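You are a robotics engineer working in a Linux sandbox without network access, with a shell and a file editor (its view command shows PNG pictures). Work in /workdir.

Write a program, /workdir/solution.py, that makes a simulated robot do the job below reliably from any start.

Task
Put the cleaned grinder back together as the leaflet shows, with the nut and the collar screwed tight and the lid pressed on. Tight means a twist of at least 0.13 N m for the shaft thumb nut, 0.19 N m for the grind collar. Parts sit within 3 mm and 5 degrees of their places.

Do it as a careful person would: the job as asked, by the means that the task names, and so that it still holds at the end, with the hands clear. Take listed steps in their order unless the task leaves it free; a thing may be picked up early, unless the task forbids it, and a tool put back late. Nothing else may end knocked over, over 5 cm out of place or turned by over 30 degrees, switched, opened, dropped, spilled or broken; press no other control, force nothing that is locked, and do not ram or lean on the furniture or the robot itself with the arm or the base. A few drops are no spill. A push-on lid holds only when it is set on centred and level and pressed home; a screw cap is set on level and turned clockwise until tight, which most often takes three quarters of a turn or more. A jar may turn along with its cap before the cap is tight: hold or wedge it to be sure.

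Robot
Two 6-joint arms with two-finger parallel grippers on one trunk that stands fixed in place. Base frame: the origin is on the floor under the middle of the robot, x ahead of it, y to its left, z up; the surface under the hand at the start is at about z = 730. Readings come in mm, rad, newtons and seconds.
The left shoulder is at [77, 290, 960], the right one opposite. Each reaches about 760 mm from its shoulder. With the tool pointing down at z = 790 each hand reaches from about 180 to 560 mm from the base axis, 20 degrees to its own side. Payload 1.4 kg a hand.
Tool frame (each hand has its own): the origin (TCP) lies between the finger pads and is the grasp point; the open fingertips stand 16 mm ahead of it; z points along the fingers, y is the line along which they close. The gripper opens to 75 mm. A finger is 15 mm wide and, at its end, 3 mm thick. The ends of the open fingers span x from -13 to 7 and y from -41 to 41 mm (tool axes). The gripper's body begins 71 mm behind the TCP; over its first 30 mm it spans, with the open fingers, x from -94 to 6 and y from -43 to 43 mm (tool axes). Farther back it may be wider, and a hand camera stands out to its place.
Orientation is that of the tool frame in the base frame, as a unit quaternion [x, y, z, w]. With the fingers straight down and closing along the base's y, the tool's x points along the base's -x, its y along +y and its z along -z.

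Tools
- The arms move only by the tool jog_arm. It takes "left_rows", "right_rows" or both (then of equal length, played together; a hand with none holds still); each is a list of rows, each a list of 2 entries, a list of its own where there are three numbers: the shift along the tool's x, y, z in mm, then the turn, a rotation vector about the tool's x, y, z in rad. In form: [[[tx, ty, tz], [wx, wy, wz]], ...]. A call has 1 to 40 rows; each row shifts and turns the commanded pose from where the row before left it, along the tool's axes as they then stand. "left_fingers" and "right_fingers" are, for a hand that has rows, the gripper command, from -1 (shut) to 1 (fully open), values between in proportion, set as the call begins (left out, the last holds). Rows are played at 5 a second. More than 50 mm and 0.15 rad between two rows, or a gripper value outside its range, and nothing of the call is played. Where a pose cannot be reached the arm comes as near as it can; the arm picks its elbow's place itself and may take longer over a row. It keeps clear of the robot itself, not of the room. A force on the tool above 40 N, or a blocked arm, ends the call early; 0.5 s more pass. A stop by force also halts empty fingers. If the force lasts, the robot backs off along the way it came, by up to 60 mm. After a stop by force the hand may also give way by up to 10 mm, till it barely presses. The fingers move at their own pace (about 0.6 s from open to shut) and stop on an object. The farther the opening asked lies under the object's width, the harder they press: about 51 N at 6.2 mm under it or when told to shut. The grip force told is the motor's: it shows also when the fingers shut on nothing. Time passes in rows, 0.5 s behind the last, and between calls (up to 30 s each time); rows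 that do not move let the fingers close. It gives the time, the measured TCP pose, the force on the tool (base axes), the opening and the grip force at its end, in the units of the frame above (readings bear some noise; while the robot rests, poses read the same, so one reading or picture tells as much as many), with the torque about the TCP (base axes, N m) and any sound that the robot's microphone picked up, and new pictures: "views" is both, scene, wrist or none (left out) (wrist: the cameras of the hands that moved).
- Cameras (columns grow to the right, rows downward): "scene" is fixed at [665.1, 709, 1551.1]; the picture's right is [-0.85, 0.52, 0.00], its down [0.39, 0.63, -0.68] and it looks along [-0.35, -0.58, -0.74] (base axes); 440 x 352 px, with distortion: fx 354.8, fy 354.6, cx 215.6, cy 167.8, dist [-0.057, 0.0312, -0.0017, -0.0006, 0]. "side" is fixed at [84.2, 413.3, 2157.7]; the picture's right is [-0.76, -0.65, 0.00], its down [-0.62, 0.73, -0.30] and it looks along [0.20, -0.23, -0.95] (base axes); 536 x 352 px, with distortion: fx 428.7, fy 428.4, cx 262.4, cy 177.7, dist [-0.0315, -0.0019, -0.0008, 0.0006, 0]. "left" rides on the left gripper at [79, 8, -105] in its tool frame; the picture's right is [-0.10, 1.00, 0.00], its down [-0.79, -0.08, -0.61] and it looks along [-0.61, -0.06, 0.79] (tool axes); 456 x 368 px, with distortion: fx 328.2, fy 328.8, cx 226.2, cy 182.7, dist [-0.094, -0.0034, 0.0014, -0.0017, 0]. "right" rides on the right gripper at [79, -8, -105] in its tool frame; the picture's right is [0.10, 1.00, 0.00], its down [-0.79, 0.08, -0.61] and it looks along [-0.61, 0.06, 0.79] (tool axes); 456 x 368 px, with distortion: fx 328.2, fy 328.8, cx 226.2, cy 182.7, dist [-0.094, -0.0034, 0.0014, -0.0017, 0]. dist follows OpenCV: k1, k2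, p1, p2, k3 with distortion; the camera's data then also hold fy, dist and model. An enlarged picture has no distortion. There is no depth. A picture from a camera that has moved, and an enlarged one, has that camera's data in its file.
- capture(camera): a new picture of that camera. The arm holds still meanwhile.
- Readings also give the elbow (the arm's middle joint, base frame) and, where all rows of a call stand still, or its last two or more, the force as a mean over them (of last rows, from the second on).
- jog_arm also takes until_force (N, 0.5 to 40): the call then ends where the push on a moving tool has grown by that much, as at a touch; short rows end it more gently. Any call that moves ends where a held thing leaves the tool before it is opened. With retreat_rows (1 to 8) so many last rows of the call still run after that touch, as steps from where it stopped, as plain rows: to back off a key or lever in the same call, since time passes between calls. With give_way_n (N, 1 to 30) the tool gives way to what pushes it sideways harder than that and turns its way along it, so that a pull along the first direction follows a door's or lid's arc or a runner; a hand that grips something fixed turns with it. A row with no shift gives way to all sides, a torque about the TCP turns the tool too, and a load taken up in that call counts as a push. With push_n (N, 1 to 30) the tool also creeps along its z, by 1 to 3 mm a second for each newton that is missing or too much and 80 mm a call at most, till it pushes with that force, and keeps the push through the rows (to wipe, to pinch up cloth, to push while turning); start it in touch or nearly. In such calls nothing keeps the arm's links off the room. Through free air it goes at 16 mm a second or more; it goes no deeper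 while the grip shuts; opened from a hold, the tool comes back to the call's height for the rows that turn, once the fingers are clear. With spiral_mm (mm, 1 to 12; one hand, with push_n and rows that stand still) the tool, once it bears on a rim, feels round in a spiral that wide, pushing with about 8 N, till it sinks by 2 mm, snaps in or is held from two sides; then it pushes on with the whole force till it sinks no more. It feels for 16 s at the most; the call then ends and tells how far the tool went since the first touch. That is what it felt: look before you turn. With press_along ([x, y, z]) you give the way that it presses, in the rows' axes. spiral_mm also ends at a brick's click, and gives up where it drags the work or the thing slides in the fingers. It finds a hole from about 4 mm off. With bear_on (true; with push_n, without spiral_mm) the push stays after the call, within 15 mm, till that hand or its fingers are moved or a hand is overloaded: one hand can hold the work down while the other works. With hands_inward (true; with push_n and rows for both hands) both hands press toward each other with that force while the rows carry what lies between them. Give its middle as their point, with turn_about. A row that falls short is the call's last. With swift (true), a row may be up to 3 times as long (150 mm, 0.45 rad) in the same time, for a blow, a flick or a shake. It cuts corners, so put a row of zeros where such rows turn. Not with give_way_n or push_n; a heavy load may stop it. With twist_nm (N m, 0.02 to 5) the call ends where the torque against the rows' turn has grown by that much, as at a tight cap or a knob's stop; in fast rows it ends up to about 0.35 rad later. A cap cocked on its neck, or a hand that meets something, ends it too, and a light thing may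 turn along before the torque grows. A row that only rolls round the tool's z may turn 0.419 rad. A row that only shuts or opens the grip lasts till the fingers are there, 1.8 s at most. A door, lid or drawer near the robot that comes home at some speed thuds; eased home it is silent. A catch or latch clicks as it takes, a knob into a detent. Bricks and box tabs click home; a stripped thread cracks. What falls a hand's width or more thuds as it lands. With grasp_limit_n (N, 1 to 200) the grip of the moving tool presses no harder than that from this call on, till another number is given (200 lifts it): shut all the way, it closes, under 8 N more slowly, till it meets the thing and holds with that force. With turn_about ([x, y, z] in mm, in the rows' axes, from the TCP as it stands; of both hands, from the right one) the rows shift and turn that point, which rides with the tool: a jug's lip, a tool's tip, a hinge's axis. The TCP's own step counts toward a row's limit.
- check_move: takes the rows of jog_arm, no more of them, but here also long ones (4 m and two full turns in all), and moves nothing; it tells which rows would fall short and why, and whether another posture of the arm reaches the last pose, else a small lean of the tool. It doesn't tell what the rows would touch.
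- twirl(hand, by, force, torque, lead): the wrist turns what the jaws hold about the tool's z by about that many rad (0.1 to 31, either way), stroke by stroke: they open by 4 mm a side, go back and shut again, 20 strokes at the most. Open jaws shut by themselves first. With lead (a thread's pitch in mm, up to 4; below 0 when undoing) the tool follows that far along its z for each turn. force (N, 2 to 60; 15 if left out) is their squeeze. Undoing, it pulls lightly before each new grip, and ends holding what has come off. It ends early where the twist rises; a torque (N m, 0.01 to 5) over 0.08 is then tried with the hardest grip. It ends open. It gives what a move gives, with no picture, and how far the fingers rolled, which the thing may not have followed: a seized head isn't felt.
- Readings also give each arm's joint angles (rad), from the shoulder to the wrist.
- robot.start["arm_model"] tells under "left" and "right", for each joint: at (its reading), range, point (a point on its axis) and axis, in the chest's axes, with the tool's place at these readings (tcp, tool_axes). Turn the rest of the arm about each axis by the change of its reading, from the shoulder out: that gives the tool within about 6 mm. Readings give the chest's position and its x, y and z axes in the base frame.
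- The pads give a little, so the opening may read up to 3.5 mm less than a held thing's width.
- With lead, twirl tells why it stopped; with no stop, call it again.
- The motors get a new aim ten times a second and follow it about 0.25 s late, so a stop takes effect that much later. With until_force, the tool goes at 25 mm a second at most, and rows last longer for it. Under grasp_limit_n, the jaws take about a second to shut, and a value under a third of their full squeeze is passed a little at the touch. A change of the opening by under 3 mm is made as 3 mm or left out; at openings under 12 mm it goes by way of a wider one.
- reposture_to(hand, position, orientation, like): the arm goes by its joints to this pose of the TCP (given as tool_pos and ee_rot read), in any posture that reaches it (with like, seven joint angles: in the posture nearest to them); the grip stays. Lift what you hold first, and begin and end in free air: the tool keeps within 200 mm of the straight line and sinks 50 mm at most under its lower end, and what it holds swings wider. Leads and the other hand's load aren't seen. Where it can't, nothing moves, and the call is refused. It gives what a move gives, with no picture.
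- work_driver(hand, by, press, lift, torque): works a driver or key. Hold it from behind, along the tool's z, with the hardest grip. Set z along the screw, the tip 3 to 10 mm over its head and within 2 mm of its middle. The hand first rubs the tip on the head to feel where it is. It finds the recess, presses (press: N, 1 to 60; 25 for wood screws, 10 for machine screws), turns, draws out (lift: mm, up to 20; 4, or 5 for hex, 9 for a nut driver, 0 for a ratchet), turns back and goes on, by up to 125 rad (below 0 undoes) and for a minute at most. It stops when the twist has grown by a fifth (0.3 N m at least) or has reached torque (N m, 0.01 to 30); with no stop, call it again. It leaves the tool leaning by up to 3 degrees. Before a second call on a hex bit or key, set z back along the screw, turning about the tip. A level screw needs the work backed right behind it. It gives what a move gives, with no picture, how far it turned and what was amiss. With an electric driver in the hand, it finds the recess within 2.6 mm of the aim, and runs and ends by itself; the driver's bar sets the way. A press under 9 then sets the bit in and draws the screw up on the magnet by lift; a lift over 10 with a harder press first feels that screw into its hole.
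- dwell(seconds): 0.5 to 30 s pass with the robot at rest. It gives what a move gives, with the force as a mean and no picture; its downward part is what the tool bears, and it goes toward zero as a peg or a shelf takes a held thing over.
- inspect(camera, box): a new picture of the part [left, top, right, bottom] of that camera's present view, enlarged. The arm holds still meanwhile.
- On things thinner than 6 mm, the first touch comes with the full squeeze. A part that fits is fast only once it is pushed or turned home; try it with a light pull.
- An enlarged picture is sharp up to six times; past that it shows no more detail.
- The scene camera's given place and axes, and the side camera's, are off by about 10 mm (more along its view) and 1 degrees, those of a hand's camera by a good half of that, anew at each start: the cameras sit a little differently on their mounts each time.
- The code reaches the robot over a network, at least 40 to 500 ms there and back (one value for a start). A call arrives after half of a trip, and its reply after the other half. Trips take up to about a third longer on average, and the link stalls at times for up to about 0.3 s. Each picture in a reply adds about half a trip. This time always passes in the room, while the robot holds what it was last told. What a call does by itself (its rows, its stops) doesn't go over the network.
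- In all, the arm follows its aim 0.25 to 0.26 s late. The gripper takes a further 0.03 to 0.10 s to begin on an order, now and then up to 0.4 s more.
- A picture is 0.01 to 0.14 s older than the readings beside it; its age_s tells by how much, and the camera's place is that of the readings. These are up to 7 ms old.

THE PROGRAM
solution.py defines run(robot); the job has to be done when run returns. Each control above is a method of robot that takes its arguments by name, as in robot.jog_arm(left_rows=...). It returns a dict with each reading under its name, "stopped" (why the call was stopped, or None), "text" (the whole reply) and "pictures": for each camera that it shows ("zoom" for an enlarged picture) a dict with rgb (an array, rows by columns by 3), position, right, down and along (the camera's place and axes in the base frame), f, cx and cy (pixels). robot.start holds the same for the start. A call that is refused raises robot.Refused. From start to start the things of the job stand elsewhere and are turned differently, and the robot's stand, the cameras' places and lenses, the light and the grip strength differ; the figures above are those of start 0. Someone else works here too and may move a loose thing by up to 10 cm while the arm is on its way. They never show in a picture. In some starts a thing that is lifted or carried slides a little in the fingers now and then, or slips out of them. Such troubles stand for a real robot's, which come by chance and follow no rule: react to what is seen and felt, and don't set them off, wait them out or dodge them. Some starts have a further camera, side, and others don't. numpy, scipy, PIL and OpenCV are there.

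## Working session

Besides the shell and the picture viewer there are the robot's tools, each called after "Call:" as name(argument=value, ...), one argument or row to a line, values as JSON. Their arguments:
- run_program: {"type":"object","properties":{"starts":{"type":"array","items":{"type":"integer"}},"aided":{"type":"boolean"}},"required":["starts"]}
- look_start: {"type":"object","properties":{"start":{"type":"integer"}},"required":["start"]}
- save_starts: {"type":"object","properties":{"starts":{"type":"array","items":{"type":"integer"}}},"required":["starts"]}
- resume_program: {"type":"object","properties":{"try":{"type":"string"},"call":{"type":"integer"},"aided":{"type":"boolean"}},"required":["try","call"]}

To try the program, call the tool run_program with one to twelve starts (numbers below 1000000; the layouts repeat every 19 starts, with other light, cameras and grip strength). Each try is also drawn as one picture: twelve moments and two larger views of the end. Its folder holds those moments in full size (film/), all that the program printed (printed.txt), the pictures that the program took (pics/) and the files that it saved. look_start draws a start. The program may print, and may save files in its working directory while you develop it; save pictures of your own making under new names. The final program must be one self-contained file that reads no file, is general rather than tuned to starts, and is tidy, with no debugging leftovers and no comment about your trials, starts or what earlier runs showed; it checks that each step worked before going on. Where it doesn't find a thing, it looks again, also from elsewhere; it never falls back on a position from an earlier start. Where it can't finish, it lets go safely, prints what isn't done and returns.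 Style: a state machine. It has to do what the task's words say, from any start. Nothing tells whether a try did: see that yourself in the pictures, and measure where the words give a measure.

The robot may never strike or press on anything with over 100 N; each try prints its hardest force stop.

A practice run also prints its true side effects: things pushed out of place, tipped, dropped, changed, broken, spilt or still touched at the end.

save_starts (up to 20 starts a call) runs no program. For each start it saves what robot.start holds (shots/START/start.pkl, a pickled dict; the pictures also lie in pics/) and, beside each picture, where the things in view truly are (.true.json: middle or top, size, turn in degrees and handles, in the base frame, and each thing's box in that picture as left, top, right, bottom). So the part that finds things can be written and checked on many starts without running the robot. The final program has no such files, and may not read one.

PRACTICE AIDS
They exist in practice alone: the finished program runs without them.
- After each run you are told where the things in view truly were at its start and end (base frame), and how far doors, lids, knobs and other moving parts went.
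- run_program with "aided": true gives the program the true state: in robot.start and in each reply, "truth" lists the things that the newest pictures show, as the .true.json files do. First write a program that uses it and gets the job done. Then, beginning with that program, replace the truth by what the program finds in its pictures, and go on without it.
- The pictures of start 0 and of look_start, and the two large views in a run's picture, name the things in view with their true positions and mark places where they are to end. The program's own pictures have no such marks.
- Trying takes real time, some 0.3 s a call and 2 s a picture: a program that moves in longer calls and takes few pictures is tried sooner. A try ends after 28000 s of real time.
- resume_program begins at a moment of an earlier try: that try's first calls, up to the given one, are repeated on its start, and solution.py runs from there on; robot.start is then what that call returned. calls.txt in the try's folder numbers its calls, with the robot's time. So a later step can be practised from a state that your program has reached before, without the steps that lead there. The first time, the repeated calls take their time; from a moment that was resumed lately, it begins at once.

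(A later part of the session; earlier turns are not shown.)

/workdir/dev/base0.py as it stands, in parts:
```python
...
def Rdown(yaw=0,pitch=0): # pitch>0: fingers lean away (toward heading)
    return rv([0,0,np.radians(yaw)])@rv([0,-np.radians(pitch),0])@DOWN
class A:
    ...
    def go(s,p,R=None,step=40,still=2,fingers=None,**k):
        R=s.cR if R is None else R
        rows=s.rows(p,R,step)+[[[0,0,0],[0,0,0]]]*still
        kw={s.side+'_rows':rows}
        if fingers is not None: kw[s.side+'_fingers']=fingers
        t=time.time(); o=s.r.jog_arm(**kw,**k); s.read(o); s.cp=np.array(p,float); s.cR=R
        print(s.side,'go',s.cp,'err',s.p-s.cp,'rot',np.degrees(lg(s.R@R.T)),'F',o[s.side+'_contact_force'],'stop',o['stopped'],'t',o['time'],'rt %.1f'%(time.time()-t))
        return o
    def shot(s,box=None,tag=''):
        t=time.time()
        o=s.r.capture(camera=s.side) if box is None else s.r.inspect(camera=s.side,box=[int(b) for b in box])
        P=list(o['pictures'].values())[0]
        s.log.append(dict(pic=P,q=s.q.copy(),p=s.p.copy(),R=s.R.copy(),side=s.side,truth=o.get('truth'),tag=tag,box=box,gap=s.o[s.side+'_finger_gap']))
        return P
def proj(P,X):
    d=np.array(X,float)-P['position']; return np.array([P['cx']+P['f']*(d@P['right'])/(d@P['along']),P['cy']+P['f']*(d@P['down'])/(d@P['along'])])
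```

Call:
run_program(
  starts=[0],
)

```text
start 0: the program ran to its end; ended at 10 s after 8 calls; force stops 0; side effects: none; picture: runs/003_start0/film.png
truly, at the start (base frame, mm): blue grinder body middle [488.0, 5.0, 827.0], turned 82.0 degrees; catch cup middle [401.0, 115.0, 769.0], turned -82.0 degrees; grinder chute middle [319.0, 210.0, 757.0], turned -172.0 degrees; brass sweeper middle [320.0, 375.0, 746.0], turned 147.0 degrees; cone burr middle [455.0, 465.0, 738.0], turned -162.0 degrees; white spacer middle [414.0, 368.0, 750.0], turned -89.0 degrees; carrier spring middle [436.0, 204.0, 747.0], turned 21.0 degrees; carrier spring middle [381.0, 213.0, 747.0], turned 127.0 degrees; carrier spring middle [420.0, 168.0, 747.0], turned 62.0 degrees; red burr carrier middle [509.0, 194.0, 752.0], turned -105.0 degrees; ring burr middle [599.0, 362.0, 750.0], turned 119.0 degrees; orange bean guard middle [535.0, -393.0, 755.0], turned -7.0 degrees; blue hopper middle [407.0, -345.0, 758.0], turned 101.0 degrees; rubber bellows middle [596.0, -112.0, 759.0], turned -8.0 degrees; shaft thumb nut middle [499.0, 344.0, 746.0], turned -7.0 degrees; grind collar middle [379.0, -141.0, 762.0], turned 137.0 degrees
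truly, at the end (base frame, mm): blue grinder body middle [488.0, 5.0, 827.0], turned 82.0 degrees; catch cup middle [401.0, 115.0, 769.0], turned -82.0 degrees; grinder chute middle [319.0, 210.0, 757.0], turned -172.0 degrees; brass sweeper middle [320.0, 375.0, 746.0], turned 147.0 degrees; cone burr middle [455.0, 465.0, 738.0], turned -162.0 degrees; white spacer middle [414.0, 368.0, 750.0], turned -89.0 degrees; carrier spring middle [436.0, 204.0, 747.0], turned 21.0 degrees; carrier spring middle [381.0, 213.0, 747.0], turned 127.0 degrees; red burr carrier middle [509.0, 194.0, 752.0], turned -105.0 degrees; ring burr middle [599.0, 362.0, 750.0], turned 119.0 degrees; orange bean guard middle [535.0, -393.0, 755.0], turned -7.0 degrees; blue hopper middle [407.0, -345.0, 758.0], turned 101.0 degrees; rubber bellows middle [596.0, -112.0, 759.0], turned -8.0 degrees; shaft thumb nut middle [499.0, 344.0, 746.0], turned -7.0 degrees; grind collar middle [379.0, -141.0, 762.0], turned 137.0 degrees; walnut bellows lid middle [593.0, -291.0, 749.0], turned 159.0 degrees
stop None t 2.9 rt 0.5
left go [ 350.  200. 1000.] err [-2.5  0.1  0.9] rot [0.23 0.34 0.34] F [-0.6, 1.2, -0.4] stop None t 4.1 rt 0.5
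left go [450. 160. 960.] err [1.3 1.1 2. ] rot [-0.34 -0.07 -0.07] F [-0.1, 0.0, 1.3] stop None t 6.0 rt 1.3
time: 6.0
left_tool_pos: [451.3, 161.1, 962.0]
left_ee_rot: [0.0, 0.976, -0.003, 0.217]
left_contact_force: [-0.1, 0.0, 1.3]
left_mean force: [1.26, -0.09, 0.65]
left_wrist_torque: [0.01, 0.03, -0.02]
left_finger_gap: 75.0
left_grip_force: 0.1
left_joint angles: [0.367, 0.325, 0.0, 1.531, 0.873, 1.717, 0.333]
left_elbow: [156.9, 262.9, 1210.0]
right_tool_pos: [255.7, -97.7, 1011.9]
right_ee_rot: [-0.002, 1.0, -0.001, 0.002]
right_contact_force: [0.2, -0.4, -1.1]
right_mean force: [0.23, -0.16, 0.14]
right_wrist_torque: [-0.01, 0.0, 0.0]
right_finger_gap: 75.0
right_grip_force: 0.0
right_joint angles: [0.703, 0.164, 0.0, 1.52, 1.456, 1.574, 0.7]
right_elbow: [108.1, -259.0, 1220.0]
left joints allow a turn about the tool's z of: [2.443, -1.745]
chest position: [0.1, -0.2, 960.0]
chest axes: [[1.0, 0.0, 0.0], [0.0, 1.0, 0.0], [0.0, 0.0, 1.0]]
left go [520. 160. 920.] err [-1.9  1.   1.1] rot [-0.3   0.45 -0.2 ] F [-0.5, 0.4, 0.0] stop None t 7.7 rt 1.3
{'stopped': None, 'text': 'left hand would fall short: row 1 (row 1: the arm is stretched; short by 26.0 mm and 0.0 rad; no clear posture reaches the last pose from here; it does with the tool turned by [0.0, -0.524, 0.0] rad about the base axes)', 'left hand would fall short': 'row 1 (row 1: the arm is stretched; short by 26.0 mm and 0.0 rad; no clear posture reaches the last pose from here; it does with the tool turned by [0.0, -0.524, 0.0] rad about the base axes)', 'pictures': {}}
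taken
time: 9.8
left_tool_pos: [518.1, 161.1, 921.2]
left_ee_rot: [0.001, 0.967, -0.003, 0.256]
left_contact_force: [-1.2, 1.1, 0.2]
left_mean force: [-1.26, 0.24, -0.3]
left_wrist_torque: [-0.01, -0.02, 0.01]
left_finger_gap: 75.0
left_grip_force: 0.1
left_joint angles: [0.321, 0.522, 0.0, 1.433, 0.689, 1.723, 0.283]
left_elbow: [204.0, 252.1, 1188.9]
right_tool_pos: [255.7, -97.7, 1011.9]
right_ee_rot: [-0.002, 1.0, -0.001, 0.002]
right_contact_force: [-0.4, -0.7, 0.4]
right_mean force: [-0.11, -0.22, 0.05]
right_wrist_torque: [-0.02, 0.04, 0.0]
right_finger_gap: 75.0
right_grip_force: 0.0
right_joint angles: [0.703, 0.164, 0.0, 1.52, 1.456, 1.574, 0.7]
right_elbow: [108.1, -259.0, 1220.0]
chest position: [0.1, -0.2, 960.0]
chest axes: [[1.0, 0.0, 0.0], [0.0, 1.0, 0.0], [0.0, 0.0, 1.0]]
```

```bash
cd /workdir && d=$(ls -d runs/* | tail -1); ls $d $d/pics; cut -c1-900 $d/printed.txt; cat $d/calls.txt
```

```text
runs/003_start0:
calls.txt
film
film.png
log.pkl
pics
printed.txt
solution.py

runs/003_start0/pics:
000_left.json
000_left.png
000_right.json
000_right.png
000_scene.json
000_scene.png
000_side.json
000_side.png
004_left.json
004_left.png
006_left.json
006_left.png
006_scene.json
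006_scene.png
008_left.json
008_left.png
/workdir/runs/003_start0 True
left go [ 350.  200. 1000.] err [-2.5  0.1  0.9] rot [0.23 0.34 0.34] F [-0.8, 0.3, -0.6] stop None t 1.6 rt 0.7
time: 1.6
left_tool_pos: [347.5, 200.1, 1000.9]
left_ee_rot: [-0.003, 1.0, 0.002, -0.003]
left_contact_force: [-0.8, 0.3, -0.6]
left_mean force: [-1.44, 0.39, -0.7]
left_wrist_torque: [0.0, 0.0, 0.01]
left_finger_gap: 75.0
left_grip_force: 0.1
left_joint angles: [0.291, 0.298, 0.0, 1.4, 1.452, 1.573, 0.297]
left_elbow: [153.0, 271.9, 1212.0]
right_tool_pos: [255.7, -97.7, 1011.9]
right_ee_rot: [-0.002, 1.0, -0.001, 0.002]
right_contact_force: [0.3, -0.5, -1.0]
right_mean force: [-0.35, -0.22, 0.0]
right_wrist_torque: [0.02, -0.01, -0.01]
right_finger_gap: 75.0
right_grip_force: 0.0
right_joint angles: [0.703, 0.164, 0.0, 1.52, 1.456, 1.574, 0.7]
right_elbow: [108.1, -259.0, 1220.0]
left joints allow a turn about the tool's z of: [2.443, -1.745]
chest position: [0.1, -0.2, 960.0]
chest axes: [[1.0, 0.0, 0.0], [0.0, 1.0, 0.0], [0.0, 0.0, 1.0]]
left go [ 350.  200. 1000.] err [-2.5  0.1  0.9] rot [0.23 0.34 0.34] F [0.0, -0.8, -0.7] stop None t 2.9 rt 0.5
left go [ 350.  200. 1000.] err [-2.5  0.1  0.9] rot [0.23 0.34 0.34] F [-0.6, 1.2, -0.4] stop None t 4.1 rt 0.5
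left go [450. 160. 960.] err [1.3 1.1 2. ] rot [-0.34 -0.07 -0.07] F [-0.1, 0.0, 1.3] stop None t 6.0 rt 1.3
time: 6.0
left_tool_pos: [451.3, 161.1, 962.0]
left_ee_rot: [0.0, 0.976, -0.003, 0.217]
left_contact_force: [-0.1, 0.0, 1.3]
left_mean force: [1.26, -0.09, 0.65]
left_wrist_torque: [0.01, 0.03, -0.02]
left_finger_gap: 75.0
left_grip_force: 0.1
left_joint angles: [0.367, 0.325, 0.0, 1.531, 0.873, 1.717, 0.333]
left_elbow: [156.9, 262.9, 1210.0]
right_tool_pos: [255.7, -97.7, 1011.9]
right_ee_rot: [-0.002, 1.0, -0.001, 0.002]
right_contact_force: [0.2, -0.4, -1.1]
right_mean force: [0.23, -0.16, 0.14]
right_wrist_torque: [-0.01, 0.0, 0.0]
right_finger_gap: 75.0
right_grip_force: 0.0
right_joint angles: [0.703, 0.164, 0.0, 1.52, 1.456, 1.574, 0.7]
right_elbow: [108.1, -259.0, 1220.0]
left joints allow a turn about the tool's z of: [2.443, -1.745]
chest position: [0.1, -0.2, 960.0]
chest axes: [[1.0, 0.0, 0.0], [0.0, 1.0, 0.0], [0.0, 0.0, 1.0]]
left go [520. 160. 920.] err [-1.9  1.   1.1] rot [-0.3   0.45 -0.2 ] F [-0.5, 0.4, 0.0] stop None t 7.7 rt 1.3
{'stopped': None, 'text': 'left hand would fall short: row 1 (row 1: the arm is stretched; short by 26.0 mm and 0.0 rad; no clear posture reaches the last pose from here; it does with the tool turned by [0.0, -0.524, 0.0] rad about the base axes)', 'left hand would fall short': 'row 1 (row 1: the arm is stretched; short by 26.0 mm and 0.0 rad; no clear posture reaches the last pose from here; it does with the tool turned by [0.0, -0.524, 0.0] rad about the base axes)', 'pictures': {}}
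taken
time: 9.8
left_tool_pos: [518.1, 161.1, 921.2]
left_ee_rot: [0.001, 0.967, -0.003, 0.256]
left_contact_force: [-1.2, 1.1, 0.2]
left_mean force: [-1.26, 0.24, -0.3]
left_wrist_torque: [-0.01, -0.02, 0.01]
left_finger_gap: 75.0
left_grip_force: 0.1
left_joint angles: [0.321, 0.522, 0.0, 1.433, 0.689, 1.723, 0.283]
left_elbow: [204.0, 252.1, 1188.9]
right_tool_pos: [255.7, -97.7, 1011.9]
right_ee_rot: [-0.002, 1.0, -0.001, 0.002]
right_contact_force: [-0.4, -0.7, 0.4]
right_mean force: [-0.11, -0.22, 0.05]
right_wrist_torque: [-0.02, 0.04, 0.0]
right_finger_gap: 75.0
right_grip_force: 0.0
right_joint angles: [0.703, 0.164, 0.0, 1.52, 1.456, 1.574, 0.7]
right_elbow: [108.1, -259.0, 1220.0]
chest position: [0.1, -0.2, 960.0]
chest axes: [[1.0, 0.0, 0.0], [0.0, 1.0, 0.0], [0.0, 0.0, 1.0]]
1 1.6 s jog_arm
2 2.9 s jog_arm
3 4.1 s jog_arm
4 6.0 s jog_arm
5 7.7 s jog_arm
6 8.0 s check_move
7 8.1 s capture
8 9.8 s dwell
```

View /workdir/runs/003_start0/pics/004_left.png

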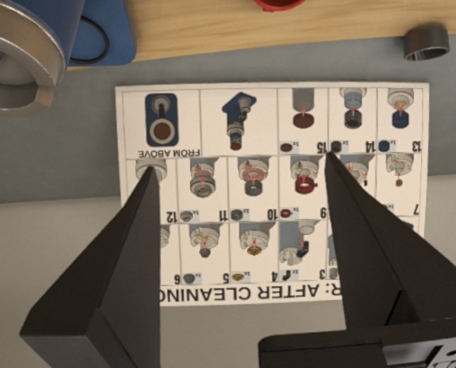

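View /workdir/runs/003_start0/pics/006_left.png

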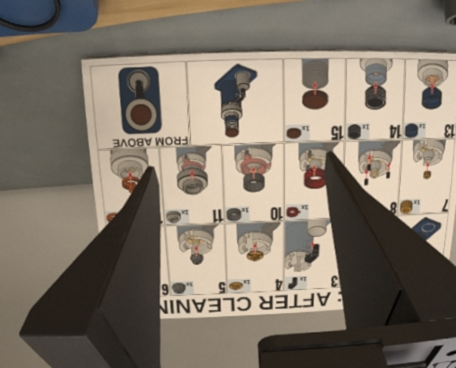

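```bash
cd /workdir && cat dev/base0.py > solution.py; cat >> solution.py <<'EOF'
def run(robot):
    L=A(robot,'left')
    L.go([350,200,1000],Rdown(0,0))
    L.go([520,170,960],Rdown(0,52))
    L.shot()
    for y in (0,60,120):
        for x in (90,170,250,330):
            L.shot([x,y,x+110,y+88])
    pickle.dump(L.log,open('log.pkl','wb'))
EOF
cat > dev/mont.py <<'EOF'
import sys,glob,cv2,numpy as np
def mont(ims,cols,out,flip=False,scale=1):
    if flip: ims=[i[::-1,::-1] for i in ims]
    if scale!=1: ims=[cv2.resize(i,None,fx=scale,fy=scale,interpolation=cv2.INTER_AREA if scale<1 else cv2.INTER_CUBIC) for i in ims]
    h=max(i.shape[0] for i in ims); w=max(i.shape[1] for i in ims); rows=-(-len(ims)//cols)
    C=np.zeros((rows*h,cols*w,3),np.uint8)
    for k,i in enumerate(ims): C[(k//cols)*h:(k//cols)*h+i.shape[0],(k%cols)*w:(k%cols)*w+i.shape[1]]=i
    cv2.imwrite(out,C)
if __name__=='__main__':
    a=sys.argv[1:]; flip='-f' in a; a=[x for x in a if x!='-f']
    cols=int(a[0]); sc=float(a[1]); fs=a[2:]
    ims=[]
    for f in fs:
        i=cv2.imread(f)
        if flip: i=np.ascontiguousarray(i[::-1,::-1])
        cv2.putText(i,f.split('/')[-1][:-4],(3,12),0,0.4,(0,255,255),1); ims.append(i)
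    mont(ims,cols,'/workdir/tmp/a.png',False,sc)
EOF
```

```text
(no output)
```

Call:
run_program(
  starts=[0],
)

```text
start 0: the program ran to its end; ended at 7 s after 15 calls; force stops 0; side effects: none; picture: runs/004_start0/film.png
truly, at the start (base frame, mm): blue grinder body middle [488.0, 5.0, 827.0], turned 82.0 degrees; catch cup middle [401.0, 115.0, 769.0], turned -82.0 degrees; grinder chute middle [319.0, 210.0, 757.0], turned -172.0 degrees; brass sweeper middle [320.0, 375.0, 746.0], turned 147.0 degrees; cone burr middle [455.0, 465.0, 738.0], turned -162.0 degrees; white spacer middle [414.0, 368.0, 750.0], turned -89.0 degrees; carrier spring middle [436.0, 204.0, 747.0], turned 21.0 degrees; carrier spring middle [381.0, 213.0, 747.0], turned 127.0 degrees; carrier spring middle [420.0, 168.0, 747.0], turned 62.0 degrees; red burr carrier middle [509.0, 194.0, 752.0], turned -105.0 degrees; ring burr middle [599.0, 362.0, 750.0], turned 119.0 degrees; orange bean guard middle [535.0, -393.0, 755.0], turned -7.0 degrees; blue hopper middle [407.0, -345.0, 758.0], turned 101.0 degrees; rubber bellows middle [596.0, -112.0, 759.0], turned -8.0 degrees; shaft thumb nut middle [499.0, 344.0, 746.0], turned -7.0 degrees; grind collar middle [379.0, -141.0, 762.0], turned 137.0 degrees
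truly, at the end (base frame, mm): blue grinder body middle [488.0, 5.0, 827.0], turned 82.0 degrees; catch cup middle [401.0, 115.0, 769.0], turned -82.0 degrees; grinder chute middle [319.0, 210.0, 757.0], turned -172.0 degrees; brass sweeper middle [320.0, 375.0, 746.0], turned 147.0 degrees; cone burr middle [455.0, 465.0, 738.0], turned -162.0 degrees; white spacer middle [414.0, 368.0, 750.0], turned -89.0 degrees; carrier spring middle [436.0, 204.0, 747.0], turned 21.0 degrees; carrier spring middle [381.0, 213.0, 747.0], turned 127.0 degrees; red burr carrier middle [509.0, 194.0, 752.0], turned -105.0 degrees; ring burr middle [599.0, 362.0, 750.0], turned 119.0 degrees; orange bean guard middle [535.0, -393.0, 755.0], turned -7.0 degrees; blue hopper middle [407.0, -345.0, 758.0], turned 101.0 degrees; rubber bellows middle [596.0, -112.0, 759.0], turned -8.0 degrees; shaft thumb nut middle [499.0, 344.0, 746.0], turned -7.0 degrees; grind collar middle [379.0, -141.0, 762.0], turned 137.0 degrees; walnut bellows lid middle [593.0, -291.0, 749.0], turned 159.0 degrees
left go [ 350.  200. 1000.] err [-2.8 -0.2  0.8] rot [0.34 0.57 0.34] F [-0.9, 0.3, -0.7] stop None t 1.6 rt 0.7
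left go [520. 170. 960.] err [-0.5 -0.2  1.4] rot [-0.56  0.05  0.11] F [2.6, -0.9, 1.0] stop None t 4.2 rt 1.1
```

```bash
cd /workdir && d=$(ls -d runs/* | tail -1); python3 dev/mont.py -f 4 1 $(ls -r $d/pics/*zoom.png)
```

```text
(no output)
```

View /workdir/tmp/a.png

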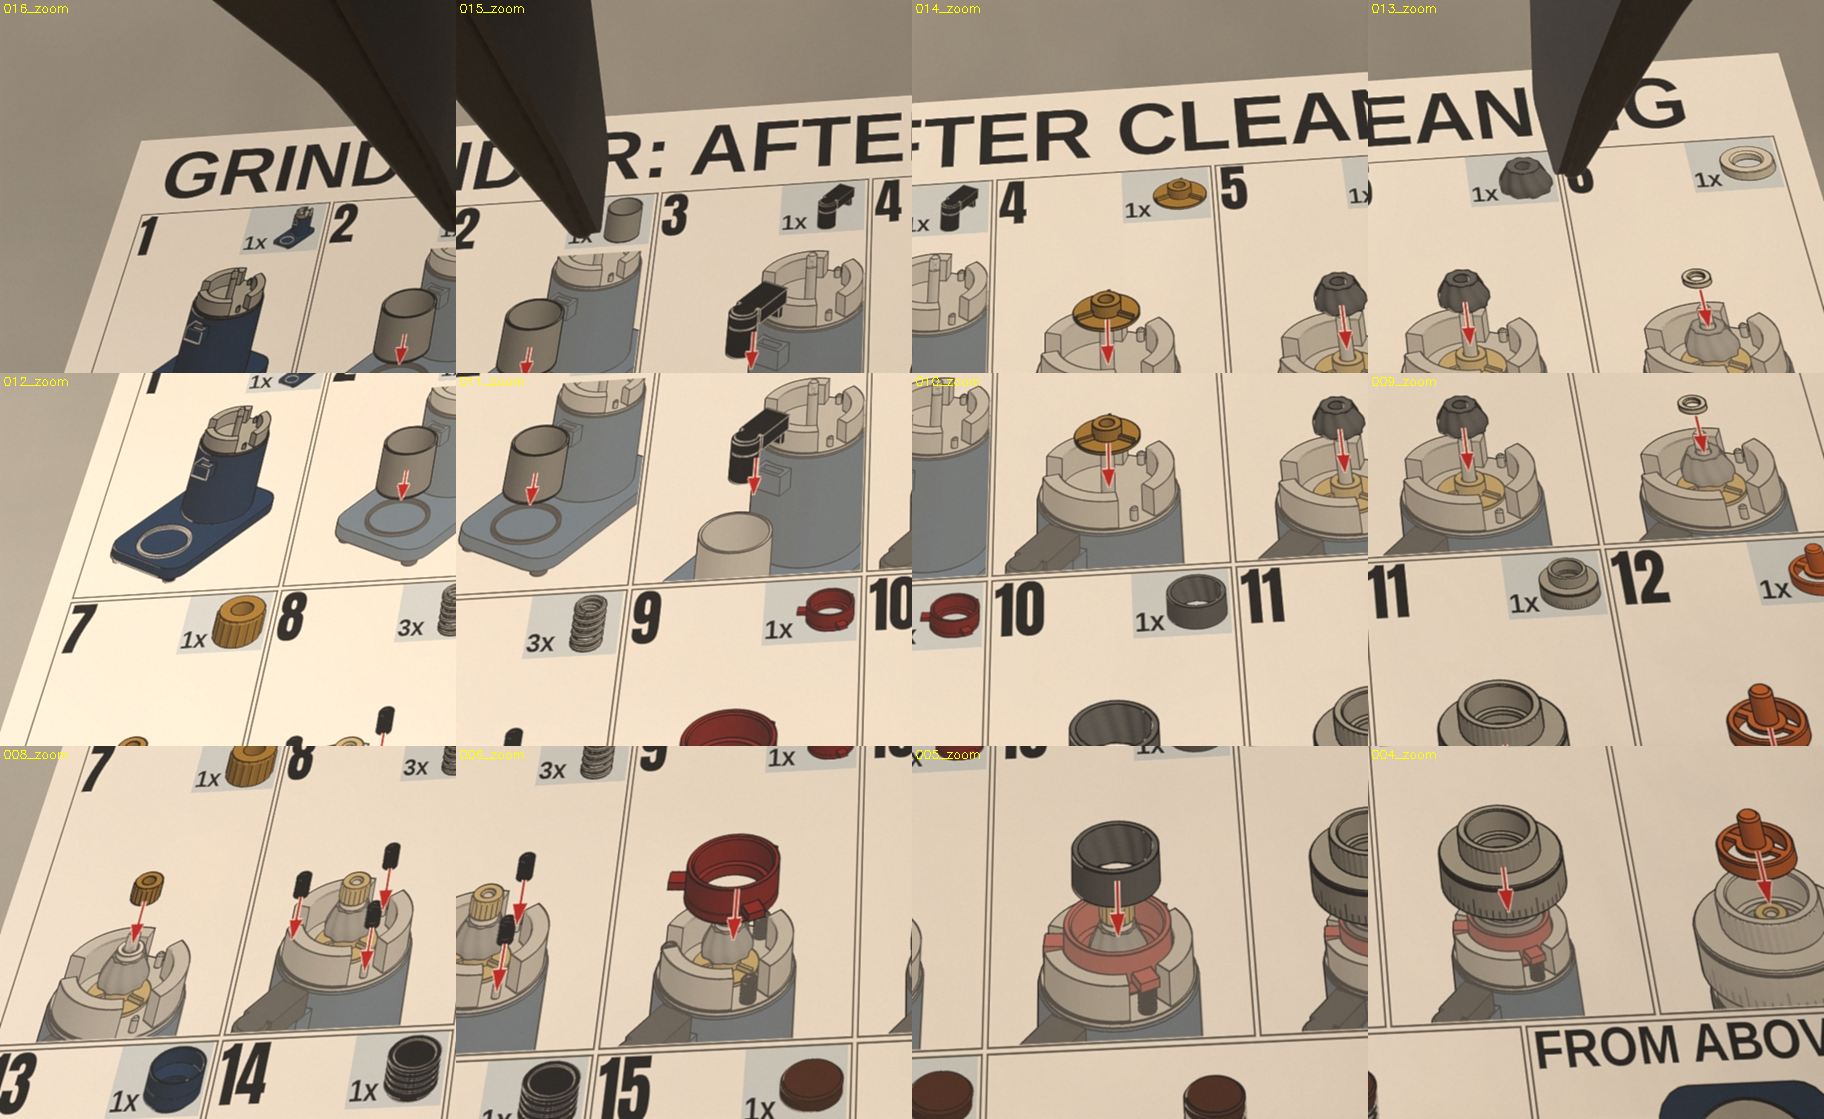

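```bash
cd /workdir && cat >> dev/base0.py <<'EOF'
CAM={'left':(np.array([79,8,-105.]),np.array([-0.61,-0.06,0.79]),np.array([-0.79,-0.08,-0.61])),'right':(np.array([79,-8,-105.]),np.array([-0.61,0.06,0.79]),np.array([-0.79,0.08,-0.61]))}
def look(a,X,size,dist=220,yaw=0,pitch=0,up=0.25,tag='',full=False):
    c,al,dn=CAM[a.side]; R=Rdown(yaw,pitch); d=al-up*dn; d/=np.linalg.norm(d)
    p=np.array(X,float)-R@(c+d*dist)
    a.go(p,R)
    P=a.shot(tag=tag)
    u=proj(P,X); h=size/2*328/dist+14
    a.shot([max(0,u[0]-h*1.24),max(0,u[1]-h),u[0]+h*1.24,u[1]+h],tag=tag)
def T(robot,name):
    return [np.array(t['centre']) for t in robot.start['truth'] if t['name']==name]
EOF
cat dev/base0.py > solution.py; cat >> solution.py <<'EOF'
def run(robot):
    L=A(robot,'left'); Rr=A(robot,'right')
    Rr.go([250,-300,1000],Rdown(0,0))
    L.go([300,200,1020],Rdown(-30,0))
    top=np.array([412,-5,900.])
    look(L,top,80,190,-30,0)
    look(L,top,80,190,-30,-22)
    look(L,top,80,190,-80,0)
    look(L,top,80,190,0,15)
    look(L,[370,-5,850],70,230,0,15)
    look(L,[370,-5,850],50,230,-70,15)
    look(L,[340,-5,760],120,330,-20,-10)
    L.go([300,200,1020],Rdown(0,0))
    for n,sz in [('catch cup',70),('red burr carrier',75),('ring burr',50),('white spacer',25),('cone burr',35),('shaft thumb nut',25),('brass sweeper',45)]:
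        look(L,T(robot,n)[0],sz,220,0,0)
    look(L,[455,119,747],20,220,0,0)
    L.go([300,300,1020],Rdown(0,0))
    for n,sz in [('grind collar',90),('orange bean guard',50),('blue hopper',60),('rubber bellows',60)]:
        look(Rr,T(robot,n)[0],sz,230,0,0)
    Rr.go([300,-300,1000],Rdown(0,0),views='both')
    pickle.dump(L.log+Rr.log,open('log.pkl','wb'))
EOF
```

```text
(no output)
```

Call:
run_program(
  starts=[11],
  aided=true,
)

```text
start 11: the program crashed; ended at 35 s after 42 calls; force stops 0; side effects: none; picture: runs/005_start11/film.png
truly, at the start (base frame, mm): blue grinder body middle [377.0, -5.0, 827.0], turned -90.0 degrees; catch cup middle [352.0, 194.0, 769.0], turned -95.0 degrees; grinder chute middle [494.0, -8.0, 757.0], turned 177.0 degrees; brass sweeper middle [221.0, 369.0, 741.0], turned 139.0 degrees; cone burr middle [314.0, 322.0, 748.0], turned -79.0 degrees; white spacer middle [380.0, 370.0, 750.0], turned -90.0 degrees; carrier spring middle [339.0, 262.0, 747.0], turned -48.0 degrees; carrier spring middle [455.0, 119.0, 747.0], turned 48.0 degrees; carrier spring middle [389.0, 141.0, 747.0], turned -172.0 degrees; red burr carrier middle [482.0, 179.0, 752.0], turned -169.0 degrees; ring burr middle [492.0, 410.0, 751.0], turned -111.0 degrees; orange bean guard middle [227.0, -267.0, 751.0], turned 127.0 degrees; blue hopper middle [357.0, -307.0, 758.0], turned -165.0 degrees; rubber bellows middle [435.0, -216.0, 759.0], turned 87.0 degrees; shaft thumb nut middle [222.0, 292.0, 736.0], turned -46.0 degrees; grind collar middle [328.0, -134.0, 762.0], turned -72.0 degrees
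truly, at the end (base frame, mm): blue grinder body middle [377.0, -5.0, 827.0], turned -90.0 degrees; catch cup middle [352.0, 194.0, 769.0], turned -95.0 degrees; grinder chute middle [494.0, -8.0, 757.0], turned 177.0 degrees; brass sweeper middle [221.0, 369.0, 741.0], turned 139.0 degrees; cone burr middle [314.0, 322.0, 748.0], turned -79.0 degrees; white spacer middle [380.0, 370.0, 750.0], turned -90.0 degrees; carrier spring middle [339.0, 262.0, 747.0], turned -48.0 degrees; carrier spring middle [455.0, 119.0, 747.0], turned 48.0 degrees; red burr carrier middle [482.0, 179.0, 752.0], turned -169.0 degrees; ring burr middle [492.0, 410.0, 751.0], turned -111.0 degrees; orange bean guard middle [227.0, -267.0, 751.0], turned 127.0 degrees; blue hopper middle [357.0, -307.0, 758.0], turned -165.0 degrees; rubber bellows middle [435.0, -216.0, 759.0], turned 87.0 degrees; grind collar middle [328.0, -134.0, 762.0], turned -72.0 degrees; walnut bellows lid middle [337.0, -432.0, 747.0], turned 180.0 degrees; grinder parts board middle [400.0, -5.0, 749.0], turned -90.0 degrees
.55 -18.67   0.56] F [1.6, -1.3, 0.8] stop None t 9.8 rt 1.3
left go [396.94  -5.62 967.32] err [-74.64 106.92  11.28] rot [-10.9  -18.46  -0.27] F [0.3, 0.2, 0.8] stop None t 13.3 rt 1.5
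left go [329.98  -4.06 948.54] err [-63.58 102.06  -7.84] rot [-10.81 -18.58  -0.03] F [1.5, 0.5, -0.2] stop None t 15.0 rt 0.6
left go [357.19  32.92 948.54] err [-65.39 102.18  -7.54] rot [-11.05 -19.09   0.17] F [0.4, 0.6, 0.3] stop None t 18.4 rt 1.3
left go [324.56   5.75 963.33] err [-68.56 104.65 -13.03] rot [-11.02 -19.24  -0.07] F [0.3, 0.6, -1.1] stop None t 21.3 rt 1.3
left go [ 300.  200. 1020.] err [-77.3 110.3 -61.1] rot [-10.84 -19.02  -0.12] F [0.5, 0.0, 1.1] stop None t 23.8 rt 1.0
left go [342.86 194.55 865.39] err [-31.66  82.45 -33.19] rot [-11.19 -19.15  -0.12] F [-0.7, -0.4, 0.9] stop None t 25.8 rt 1.0
left go [472.86 179.55 848.39] err [-35.16  84.45  11.41] rot [-11.19 -19.15  -0.12] F [-1.6, -0.4, 0.1] stop None t 28.0 rt 0.9
left go [482.86 410.55 847.39] err [-26.36  79.75 -28.09] rot [-10.72 -19.02   0.12] F [-1.7, -0.8, 0.3] stop None t 30.5 rt 1.1
left go [370.86 370.55 846.39] err [-21.06  76.35 -59.59] rot [-11.06 -18.21   0.12] F [1.3, 0.8, -0.9] stop None t 32.4 rt 0.9
left go [304.86 322.55 844.39] err [ -4.36  86.15 -67.79] rot [-11.07 -18.56  -0.12] F [0.9, 2.1, 0.3] stop None t 34.0 rt 0.6
left go [212.86 292.55 832.39] err [ 87.54 116.25 -55.79] rot [-11.07 -18.56  -0.12] F [1.1, 0.3, -0.6] stop None t 35.1 rt 0.5
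Traceback (most recent call last):
  File "solution.py", line 61, in run
    look(L,T(robot,n)[0],sz,220,0,0)
    ~~~~^^^^^^^^^^^^^^^^^^^^^^^^^^^^
  File "solution.py", line 44, in look
    a.shot([max(0,u[0]-h*1.24),max(0,u[1]-h),u[0]+h*1.24,u[1]+h],tag=tag)
    ~~~~~~^^^^^^^^^^^^^^^^^^^^^^^^^^^^^^^^^^^^^^^^^^^^^^^^^^^^^^^^^^^^^^^
  File "solution.py", line 31, in shot
    o=s.r.capture(camera=s.side) if box is None else s.r.inspect(camera=s.side,box=[int(b) for b in box])
                                                     ~~~~~~~~~~~^^^^^^^^^^^^^^^^^^^^^^^^^^^^^^^^^^^^^^^^^
Refused: -81 is not a number from 0 to 456
```

```bash
cd /workdir && d=$(ls -d runs/* | tail -1); python3 dev/mont.py -f 4 1 $(ls $d/pics/*zoom.png)
```

```text
(no output)
```

View /workdir/tmp/a.png

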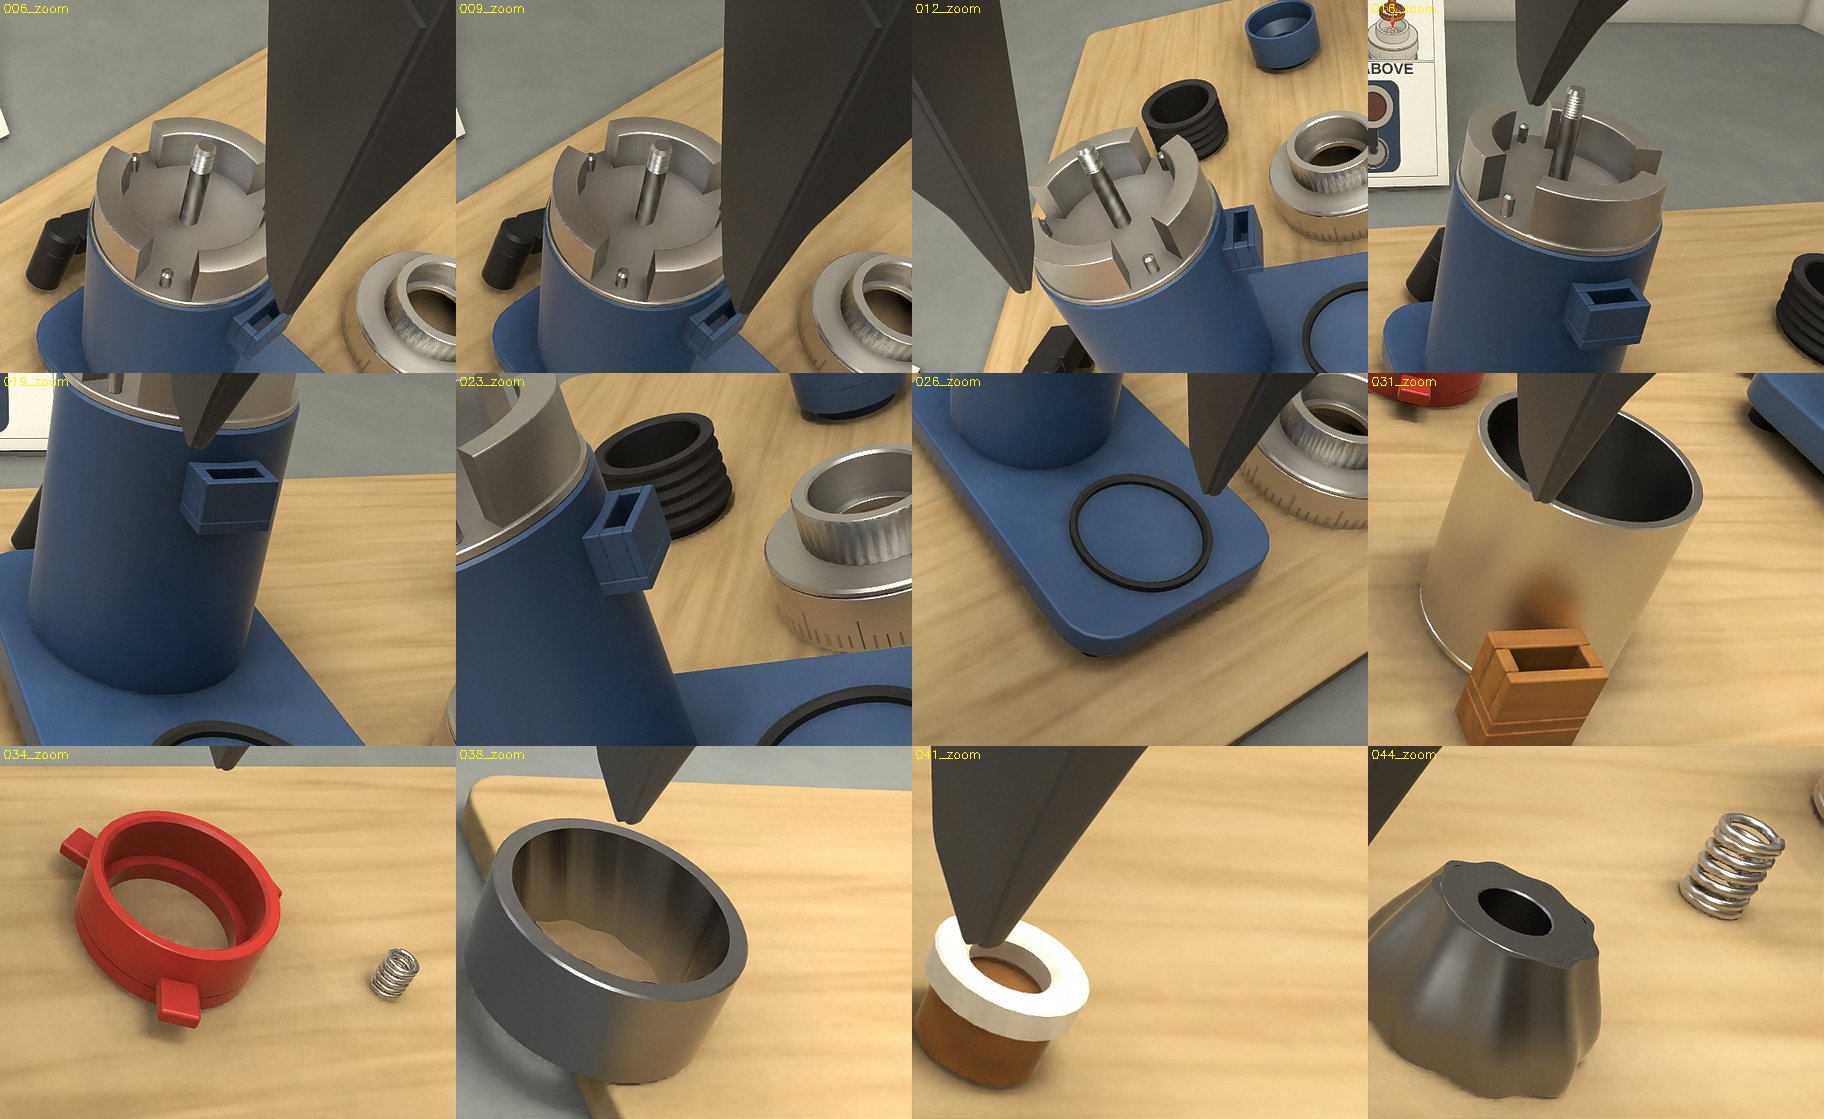

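```bash
cd /workdir && head -8 runs/005_start11/printed.txt; cat > dev/kin0.py <<'EOF'
import numpy as np,pickle
from scipy.spatial.transform import Rotation as Rot
np.set_printoptions(precision=2,suppress=True,linewidth=200)
def rv(v): return Rot.from_rotvec(v).as_matrix()
IDX=[0,1,3,4,5,6]
def zero(m):
    at=np.array(m['at'])[IDX]; P=np.array(m['point'])[IDX].astype(float); A=np.array(m['axis'])[IDX]; A/=np.linalg.norm(A,axis=1)[:,None]
    p=np.array(m['tcp']); R=np.array(m['tool_axes']).T
    ref=np.array([0,0,np.pi/2,0,np.pi/2,0])
    for i in range(5,-1,-1):
        Q=rv(A[i]*(ref[i]-at[i])); p=P[i]+Q@(p-P[i]); R=Q@R
        for j in range(i+1,6): P[j]=P[i]+Q@(P[j]-P[i]); A[j]=Q@A[j]
    return P,A,p,R
for s in (0,1,5):
    d=pickle.load(open(f'shots/{s}/start.pkl','rb'))
    for side in ('left','right'):
        P,A,p,R=zero(d['arm_model'][side]); print(s,side,d['chest position'],d[side+'_tool_pos']); print(np.hstack([P,A]),p,R.ravel())
for s in range(19):
    d=pickle.load(open(f'shots/{s}/start.pkl','rb')); print(s,d['chest position'],d['left_tool_pos'],d['left_ee_rot'],d['right_tool_pos'],d['right_ee_rot'],[round(d['pictures'][c]['f']) for c in d['pictures']],d['pictures']['left']['rgb'].shape,d['pictures']['left']['dist'][:2])
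EOF
python3 dev/kin0.py
```

```text
right go [ 250. -300. 1000.] err [ 1.1 -2.4  0.6] rot [-0.34  0.34  0.  ] F [1.3, 0.4, 0.6] stop None t 2.2 rt 1.0
left go [ 300.  200. 1020.] err [ 1.5 -1.3 -1.3] rot [-0.14 -0.08 -0.02] F [0.6, -0.6, 0.6] stop None t 4.2 rt 0.9
left go [414.18  -6.97 968.93] err [-52.98  95.57  23.97] rot [-0.59 -0.43 -0.27] F [-3.1, 2.9, -2.1] stop None t 5.6 rt 0.7
left go [436.36 -19.78 962.83] err [-74.66 108.08  29.87] rot [-11.77 -19.54  -0.19] F [-1.6, 1.0, -0.7] stop None t 6.7 rt 0.4
left go [411.89  -7.94 968.93] err [-74.89 109.54  15.57] rot [-10.55 -18.67   0.56] F [1.6, -1.3, 0.8] stop None t 9.8 rt 1.3
left go [396.94  -5.62 967.32] err [-74.64 106.92  11.28] rot [-10.9  -18.46  -0.27] F [0.3, 0.2, 0.8] stop None t 13.3 rt 1.5
left go [329.98  -4.06 948.54] err [-63.58 102.06  -7.84] rot [-10.81 -18.58  -0.03] F [1.5, 0.5, -0.2] stop None t 15.0 rt 0.6
left go [357.19  32.92 948.54] err [-65.39 102.18  -7.54] rot [-11.05 -19.09   0.17] F [0.4, 0.6, 0.3] stop None t 18.4 rt 1.3
0 left [0.1, -0.2, 960.0] [302.8, 135.9, 1011.7]
[[ 60.   300.   -40.9    0.     0.    -1.  ]
 [ 80.02 300.02   0.     0.     1.     0.  ]
 [ 80.03 300.01 263.97   0.     1.     0.  ]
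 [325.01 299.94 324.04   0.     1.     0.  ]
 [399.06 300.01 363.55   0.    -0.     1.  ]
 [434.33 299.91 324.02  -1.     0.     0.  ]] [565.33 299.92 280.01] [-0.  0.  1.  0.  1. -0. -1.  0. -0.]
0 right [0.1, -0.2, 960.0] [255.7, -97.6, 1011.9]
[[  60.   -300.    -40.9     0.      0.      1.  ]
 [  80.   -299.92    0.     -0.      1.      0.  ]
 [  80.03 -299.93  263.97   -0.      1.     -0.  ]
 [ 325.05 -299.95  323.95   -0.      1.     -0.  ]
 [ 399.   -299.97  363.46   -0.     -0.     -1.  ]
 [ 434.35 -300.03  323.92    1.      0.      0.  ]] [ 565.32 -299.99  279.83] [ 0. -0.  1.  0.  1.  0. -1.  0.  0.]
1 left [0.1, 0.1, 960.0] [280.8, 435.6, 1008.9]
[[ 60.   300.   -40.9    0.     0.    -1.  ]
 [ 80.04 299.99   0.    -0.     1.     0.  ]
 [ 80.01 299.91 263.99  -0.     1.    -0.  ]
 [324.99 300.   323.96  -0.     1.     0.  ]
 [398.91 299.97 363.44  -0.    -0.     1.  ]
 [434.3  300.   323.98  -1.     0.    -0.  ]] [565.24 299.97 279.97] [ 0. -0.  1. -0.  1. -0. -1. -0.  0.]
1 right [0.1, 0.1, 960.0] [301.9, -144.5, 1012.4]
[[  60.   -300.    -40.9     0.      0.      1.  ]
 [  79.96 -299.96    0.     -0.      1.      0.  ]
 [  79.98 -299.95  264.04   -0.      1.     -0.  ]
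 [ 325.01 -299.92  324.     -0.      1.     -0.  ]
 [ 399.01 -300.02  363.49   -0.     -0.     -1.  ]
 [ 434.31 -299.93  324.03    1.      0.     -0.  ]] [ 565.27 -299.94  279.99] [-0. -0.  1.  0.  1.  0. -1.  0. -0.]
5 left [0.0, -0.0, 959.9] [315.5, 232.9, 1010.3]
[[ 60.   300.   -40.9    0.     0.    -1.  ]
 [ 79.99 299.94   0.     0.     1.     0.  ]
 [ 80.   300.02 264.05   0.     1.     0.  ]
 [325.04 299.97 323.96   0.     1.    -0.  ]
 [398.99 300.02 363.39   0.     0.     1.  ]
 [434.26 299.99 323.94  -1.     0.     0.  ]] [565.35 299.99 279.89] [-0.  0.  1. -0.  1. -0. -1. -0. -0.]
5 right [0.0, -0.0, 959.9] [262.6, -73.5, 1011.2]
[[  60.   -300.    -40.9     0.      0.      1.  ]
 [  79.96 -299.98    0.      0.      1.      0.  ]
 [  80.01 -300.    264.05    0.      1.     -0.  ]
 [ 325.06 -299.96  324.05    0.      1.     -0.  ]
 [ 399.13 -300.01  363.49    0.     -0.     -1.  ]
 [ 434.36 -299.94  323.99    1.     -0.      0.  ]] [ 565.4  -300.    280.02] [ 0.  0.  1. -0.  1. -0. -1. -0.  0.]
0 [0.1, -0.2, 960.0] [302.8, 135.9, 1011.7] [0.0, 1.0, 0.004, -0.009] [255.7, -97.6, 1011.9] [-0.002, 1.0, -0.001, 0.002] [355, 328, 328, 429] (368, 456, 3) [-0.09 -0.  ]
1 [0.1, 0.1, 960.0] [280.8, 435.6, 1008.9] [-0.003, 1.0, 0.007, 0.001] [301.9, -144.5, 1012.4] [-0.002, 1.0, 0.001, 0.003] [342, 328, 328, 314] (368, 456, 3) [-0.09 -0.  ]
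2 [0.2, 0.1, 959.8] [302.0, 141.0, 1012.3] [0.002, 1.0, -0.003, 0.0] [305.6, -134.7, 1012.3] [-0.003, 1.0, -0.002, 0.001] [462, 328, 328, 387] (368, 456, 3) [-0.09 -0.  ]
3 [0.1, -0.1, 960.0] [286.7, 270.8, 1011.4] [0.0, 1.0, -0.002, 0.0] [392.9, -297.8, 884.1] [-0.004, 1.0, 0.003, -0.008] [333, 328, 328, 372] (368, 456, 3) [-0.09 -0.  ]
4 [-0.1, 0.2, 959.9] [261.3, 467.0, 1010.5] [-0.001, 1.0, 0.007, 0.0] [299.4, -153.0, 1013.9] [0.0, 1.0, 0.001, 0.004] [345, 328, 328, 374] (368, 456, 3) [-0.09 -0.  ]
5 [0.0, -0.0, 959.9] [315.5, 232.9, 1010.3] [0.0, 1.0, 0.001, -0.01] [262.6, -73.5, 1011.2] [-0.002, 1.0, 0.002, -0.001] [332, 328, 328, 461] (368, 456, 3) [-0.09 -0.  ]
6 [-0.0, 0.2, 960.1] [286.3, 425.1, 1009.4] [-0.002, 1.0, 0.007, -0.001] [290.6, -164.2, 1012.3] [-0.003, 1.0, 0.001, 0.002] [462, 328, 328, 400] (368, 456, 3) [-0.09 -0.  ]
7 [0.0, -0.2, 960.0] [286.8, 170.1, 1011.4] [0.001, 1.0, -0.002, -0.001] [298.3, -149.1, 1011.0] [-0.003, 1.0, 0.003, 0.0] [365, 328, 328, 461] (368, 456, 3) [-0.09 -0.  ]
8 [-0.1, 0.0, 960.1] [320.3, 229.8, 1011.9] [0.001, 1.0, -0.001, -0.001] [266.4, -56.3, 1012.5] [-0.001, 1.0, 0.002, -0.001] [347, 328, 328, 328] (368, 456, 3) [-0.09 -0.  ]
9 [0.1, -0.0, 960.1] [255.0, 100.7, 1011.5] [0.001, 1.0, -0.002, 0.004] [298.4, -150.1, 1011.6] [-0.001, 1.0, 0.003, 0.002] [349, 328, 328, 461] (368, 456, 3) [-0.09 -0.  ]
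10 [0.2, -0.2, 960.0] [249.7, 472.8, 1010.7] [-0.003, 1.0, 0.007, 0.001] [258.9, -89.1, 1011.4] [-0.001, 1.0, 0.0, 0.001] [341, 328, 328, 412] (368, 456, 3) [-0.09 -0.  ]
11 [0.1, 0.0, 960.1] [297.8, 149.9, 1011.7] [0.001, 1.0, -0.003, 0.001] [263.8, -68.7, 1011.5] [-0.002, 1.0, 0.004, 0.0] [346, 328, 328, 461] (368, 456, 3) [-0.09 -0.  ]
12 [-0.0, 0.0, 960.0] [305.9, 300.2, 1011.9] [0.0, 1.0, -0.002, 0.001] [321.8, -274.3, 1012.4] [0.0, 1.0, -0.002, 0.002] [323, 328, 328, 406] (368, 456, 3) [-0.09 -0.  ]
13 [0.1, -0.0, 960.0] [280.6, 179.9, 1012.4] [0.0, 1.0, -0.003, -0.001] [258.3, -85.5, 1011.7] [-0.002, 1.0, -0.007, -0.004] [362, 328, 328, 457] (368, 456, 3) [-0.09 -0.  ]
14 [0.0, -0.1, 959.9] [315.6, 238.7, 1012.5] [0.0, 1.0, -0.004, 0.005] [397.4, -298.2, 883.9] [-0.004, 1.0, 0.003, 0.001] [462, 328, 328, 397] (368, 456, 3) [-0.09 -0.  ]
15 [-0.0, 0.1, 960.0] [321.7, 305.0, 1011.0] [0.001, 1.0, -0.002, 0.001] [397.2, -298.2, 883.8] [-0.004, 1.0, 0.003, 0.001] [338, 328, 328, 286] (368, 456, 3) [-0.09 -0.  ]
16 [-0.1, 0.1, 960.0] [239.7, 487.3, 1010.6] [-0.001, 1.0, 0.008, 0.001] [259.8, -86.4, 1012.0] [-0.002, 1.0, -0.001, 0.002] [346, 328, 328, 427] (368, 456, 3) [-0.09 -0.  ]
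17 [-0.0, 0.0, 959.8] [299.6, 147.1, 1012.6] [0.001, 1.0, -0.003, 0.001] [291.7, -160.5, 1012.0] [-0.003, 1.0, 0.003, 0.0] [371, 328, 328, 300] (368, 456, 3) [-0.09 -0.  ]
18 [-0.0, -0.1, 960.1] [279.7, 183.2, 1011.3] [0.001, 1.0, 0.0, 0.002] [271.5, -30.9, 1011.3] [-0.003, 1.0, -0.001, 0.002] [370, 328, 328, 397] (368, 456, 3) [-0.09 -0.  ]
```

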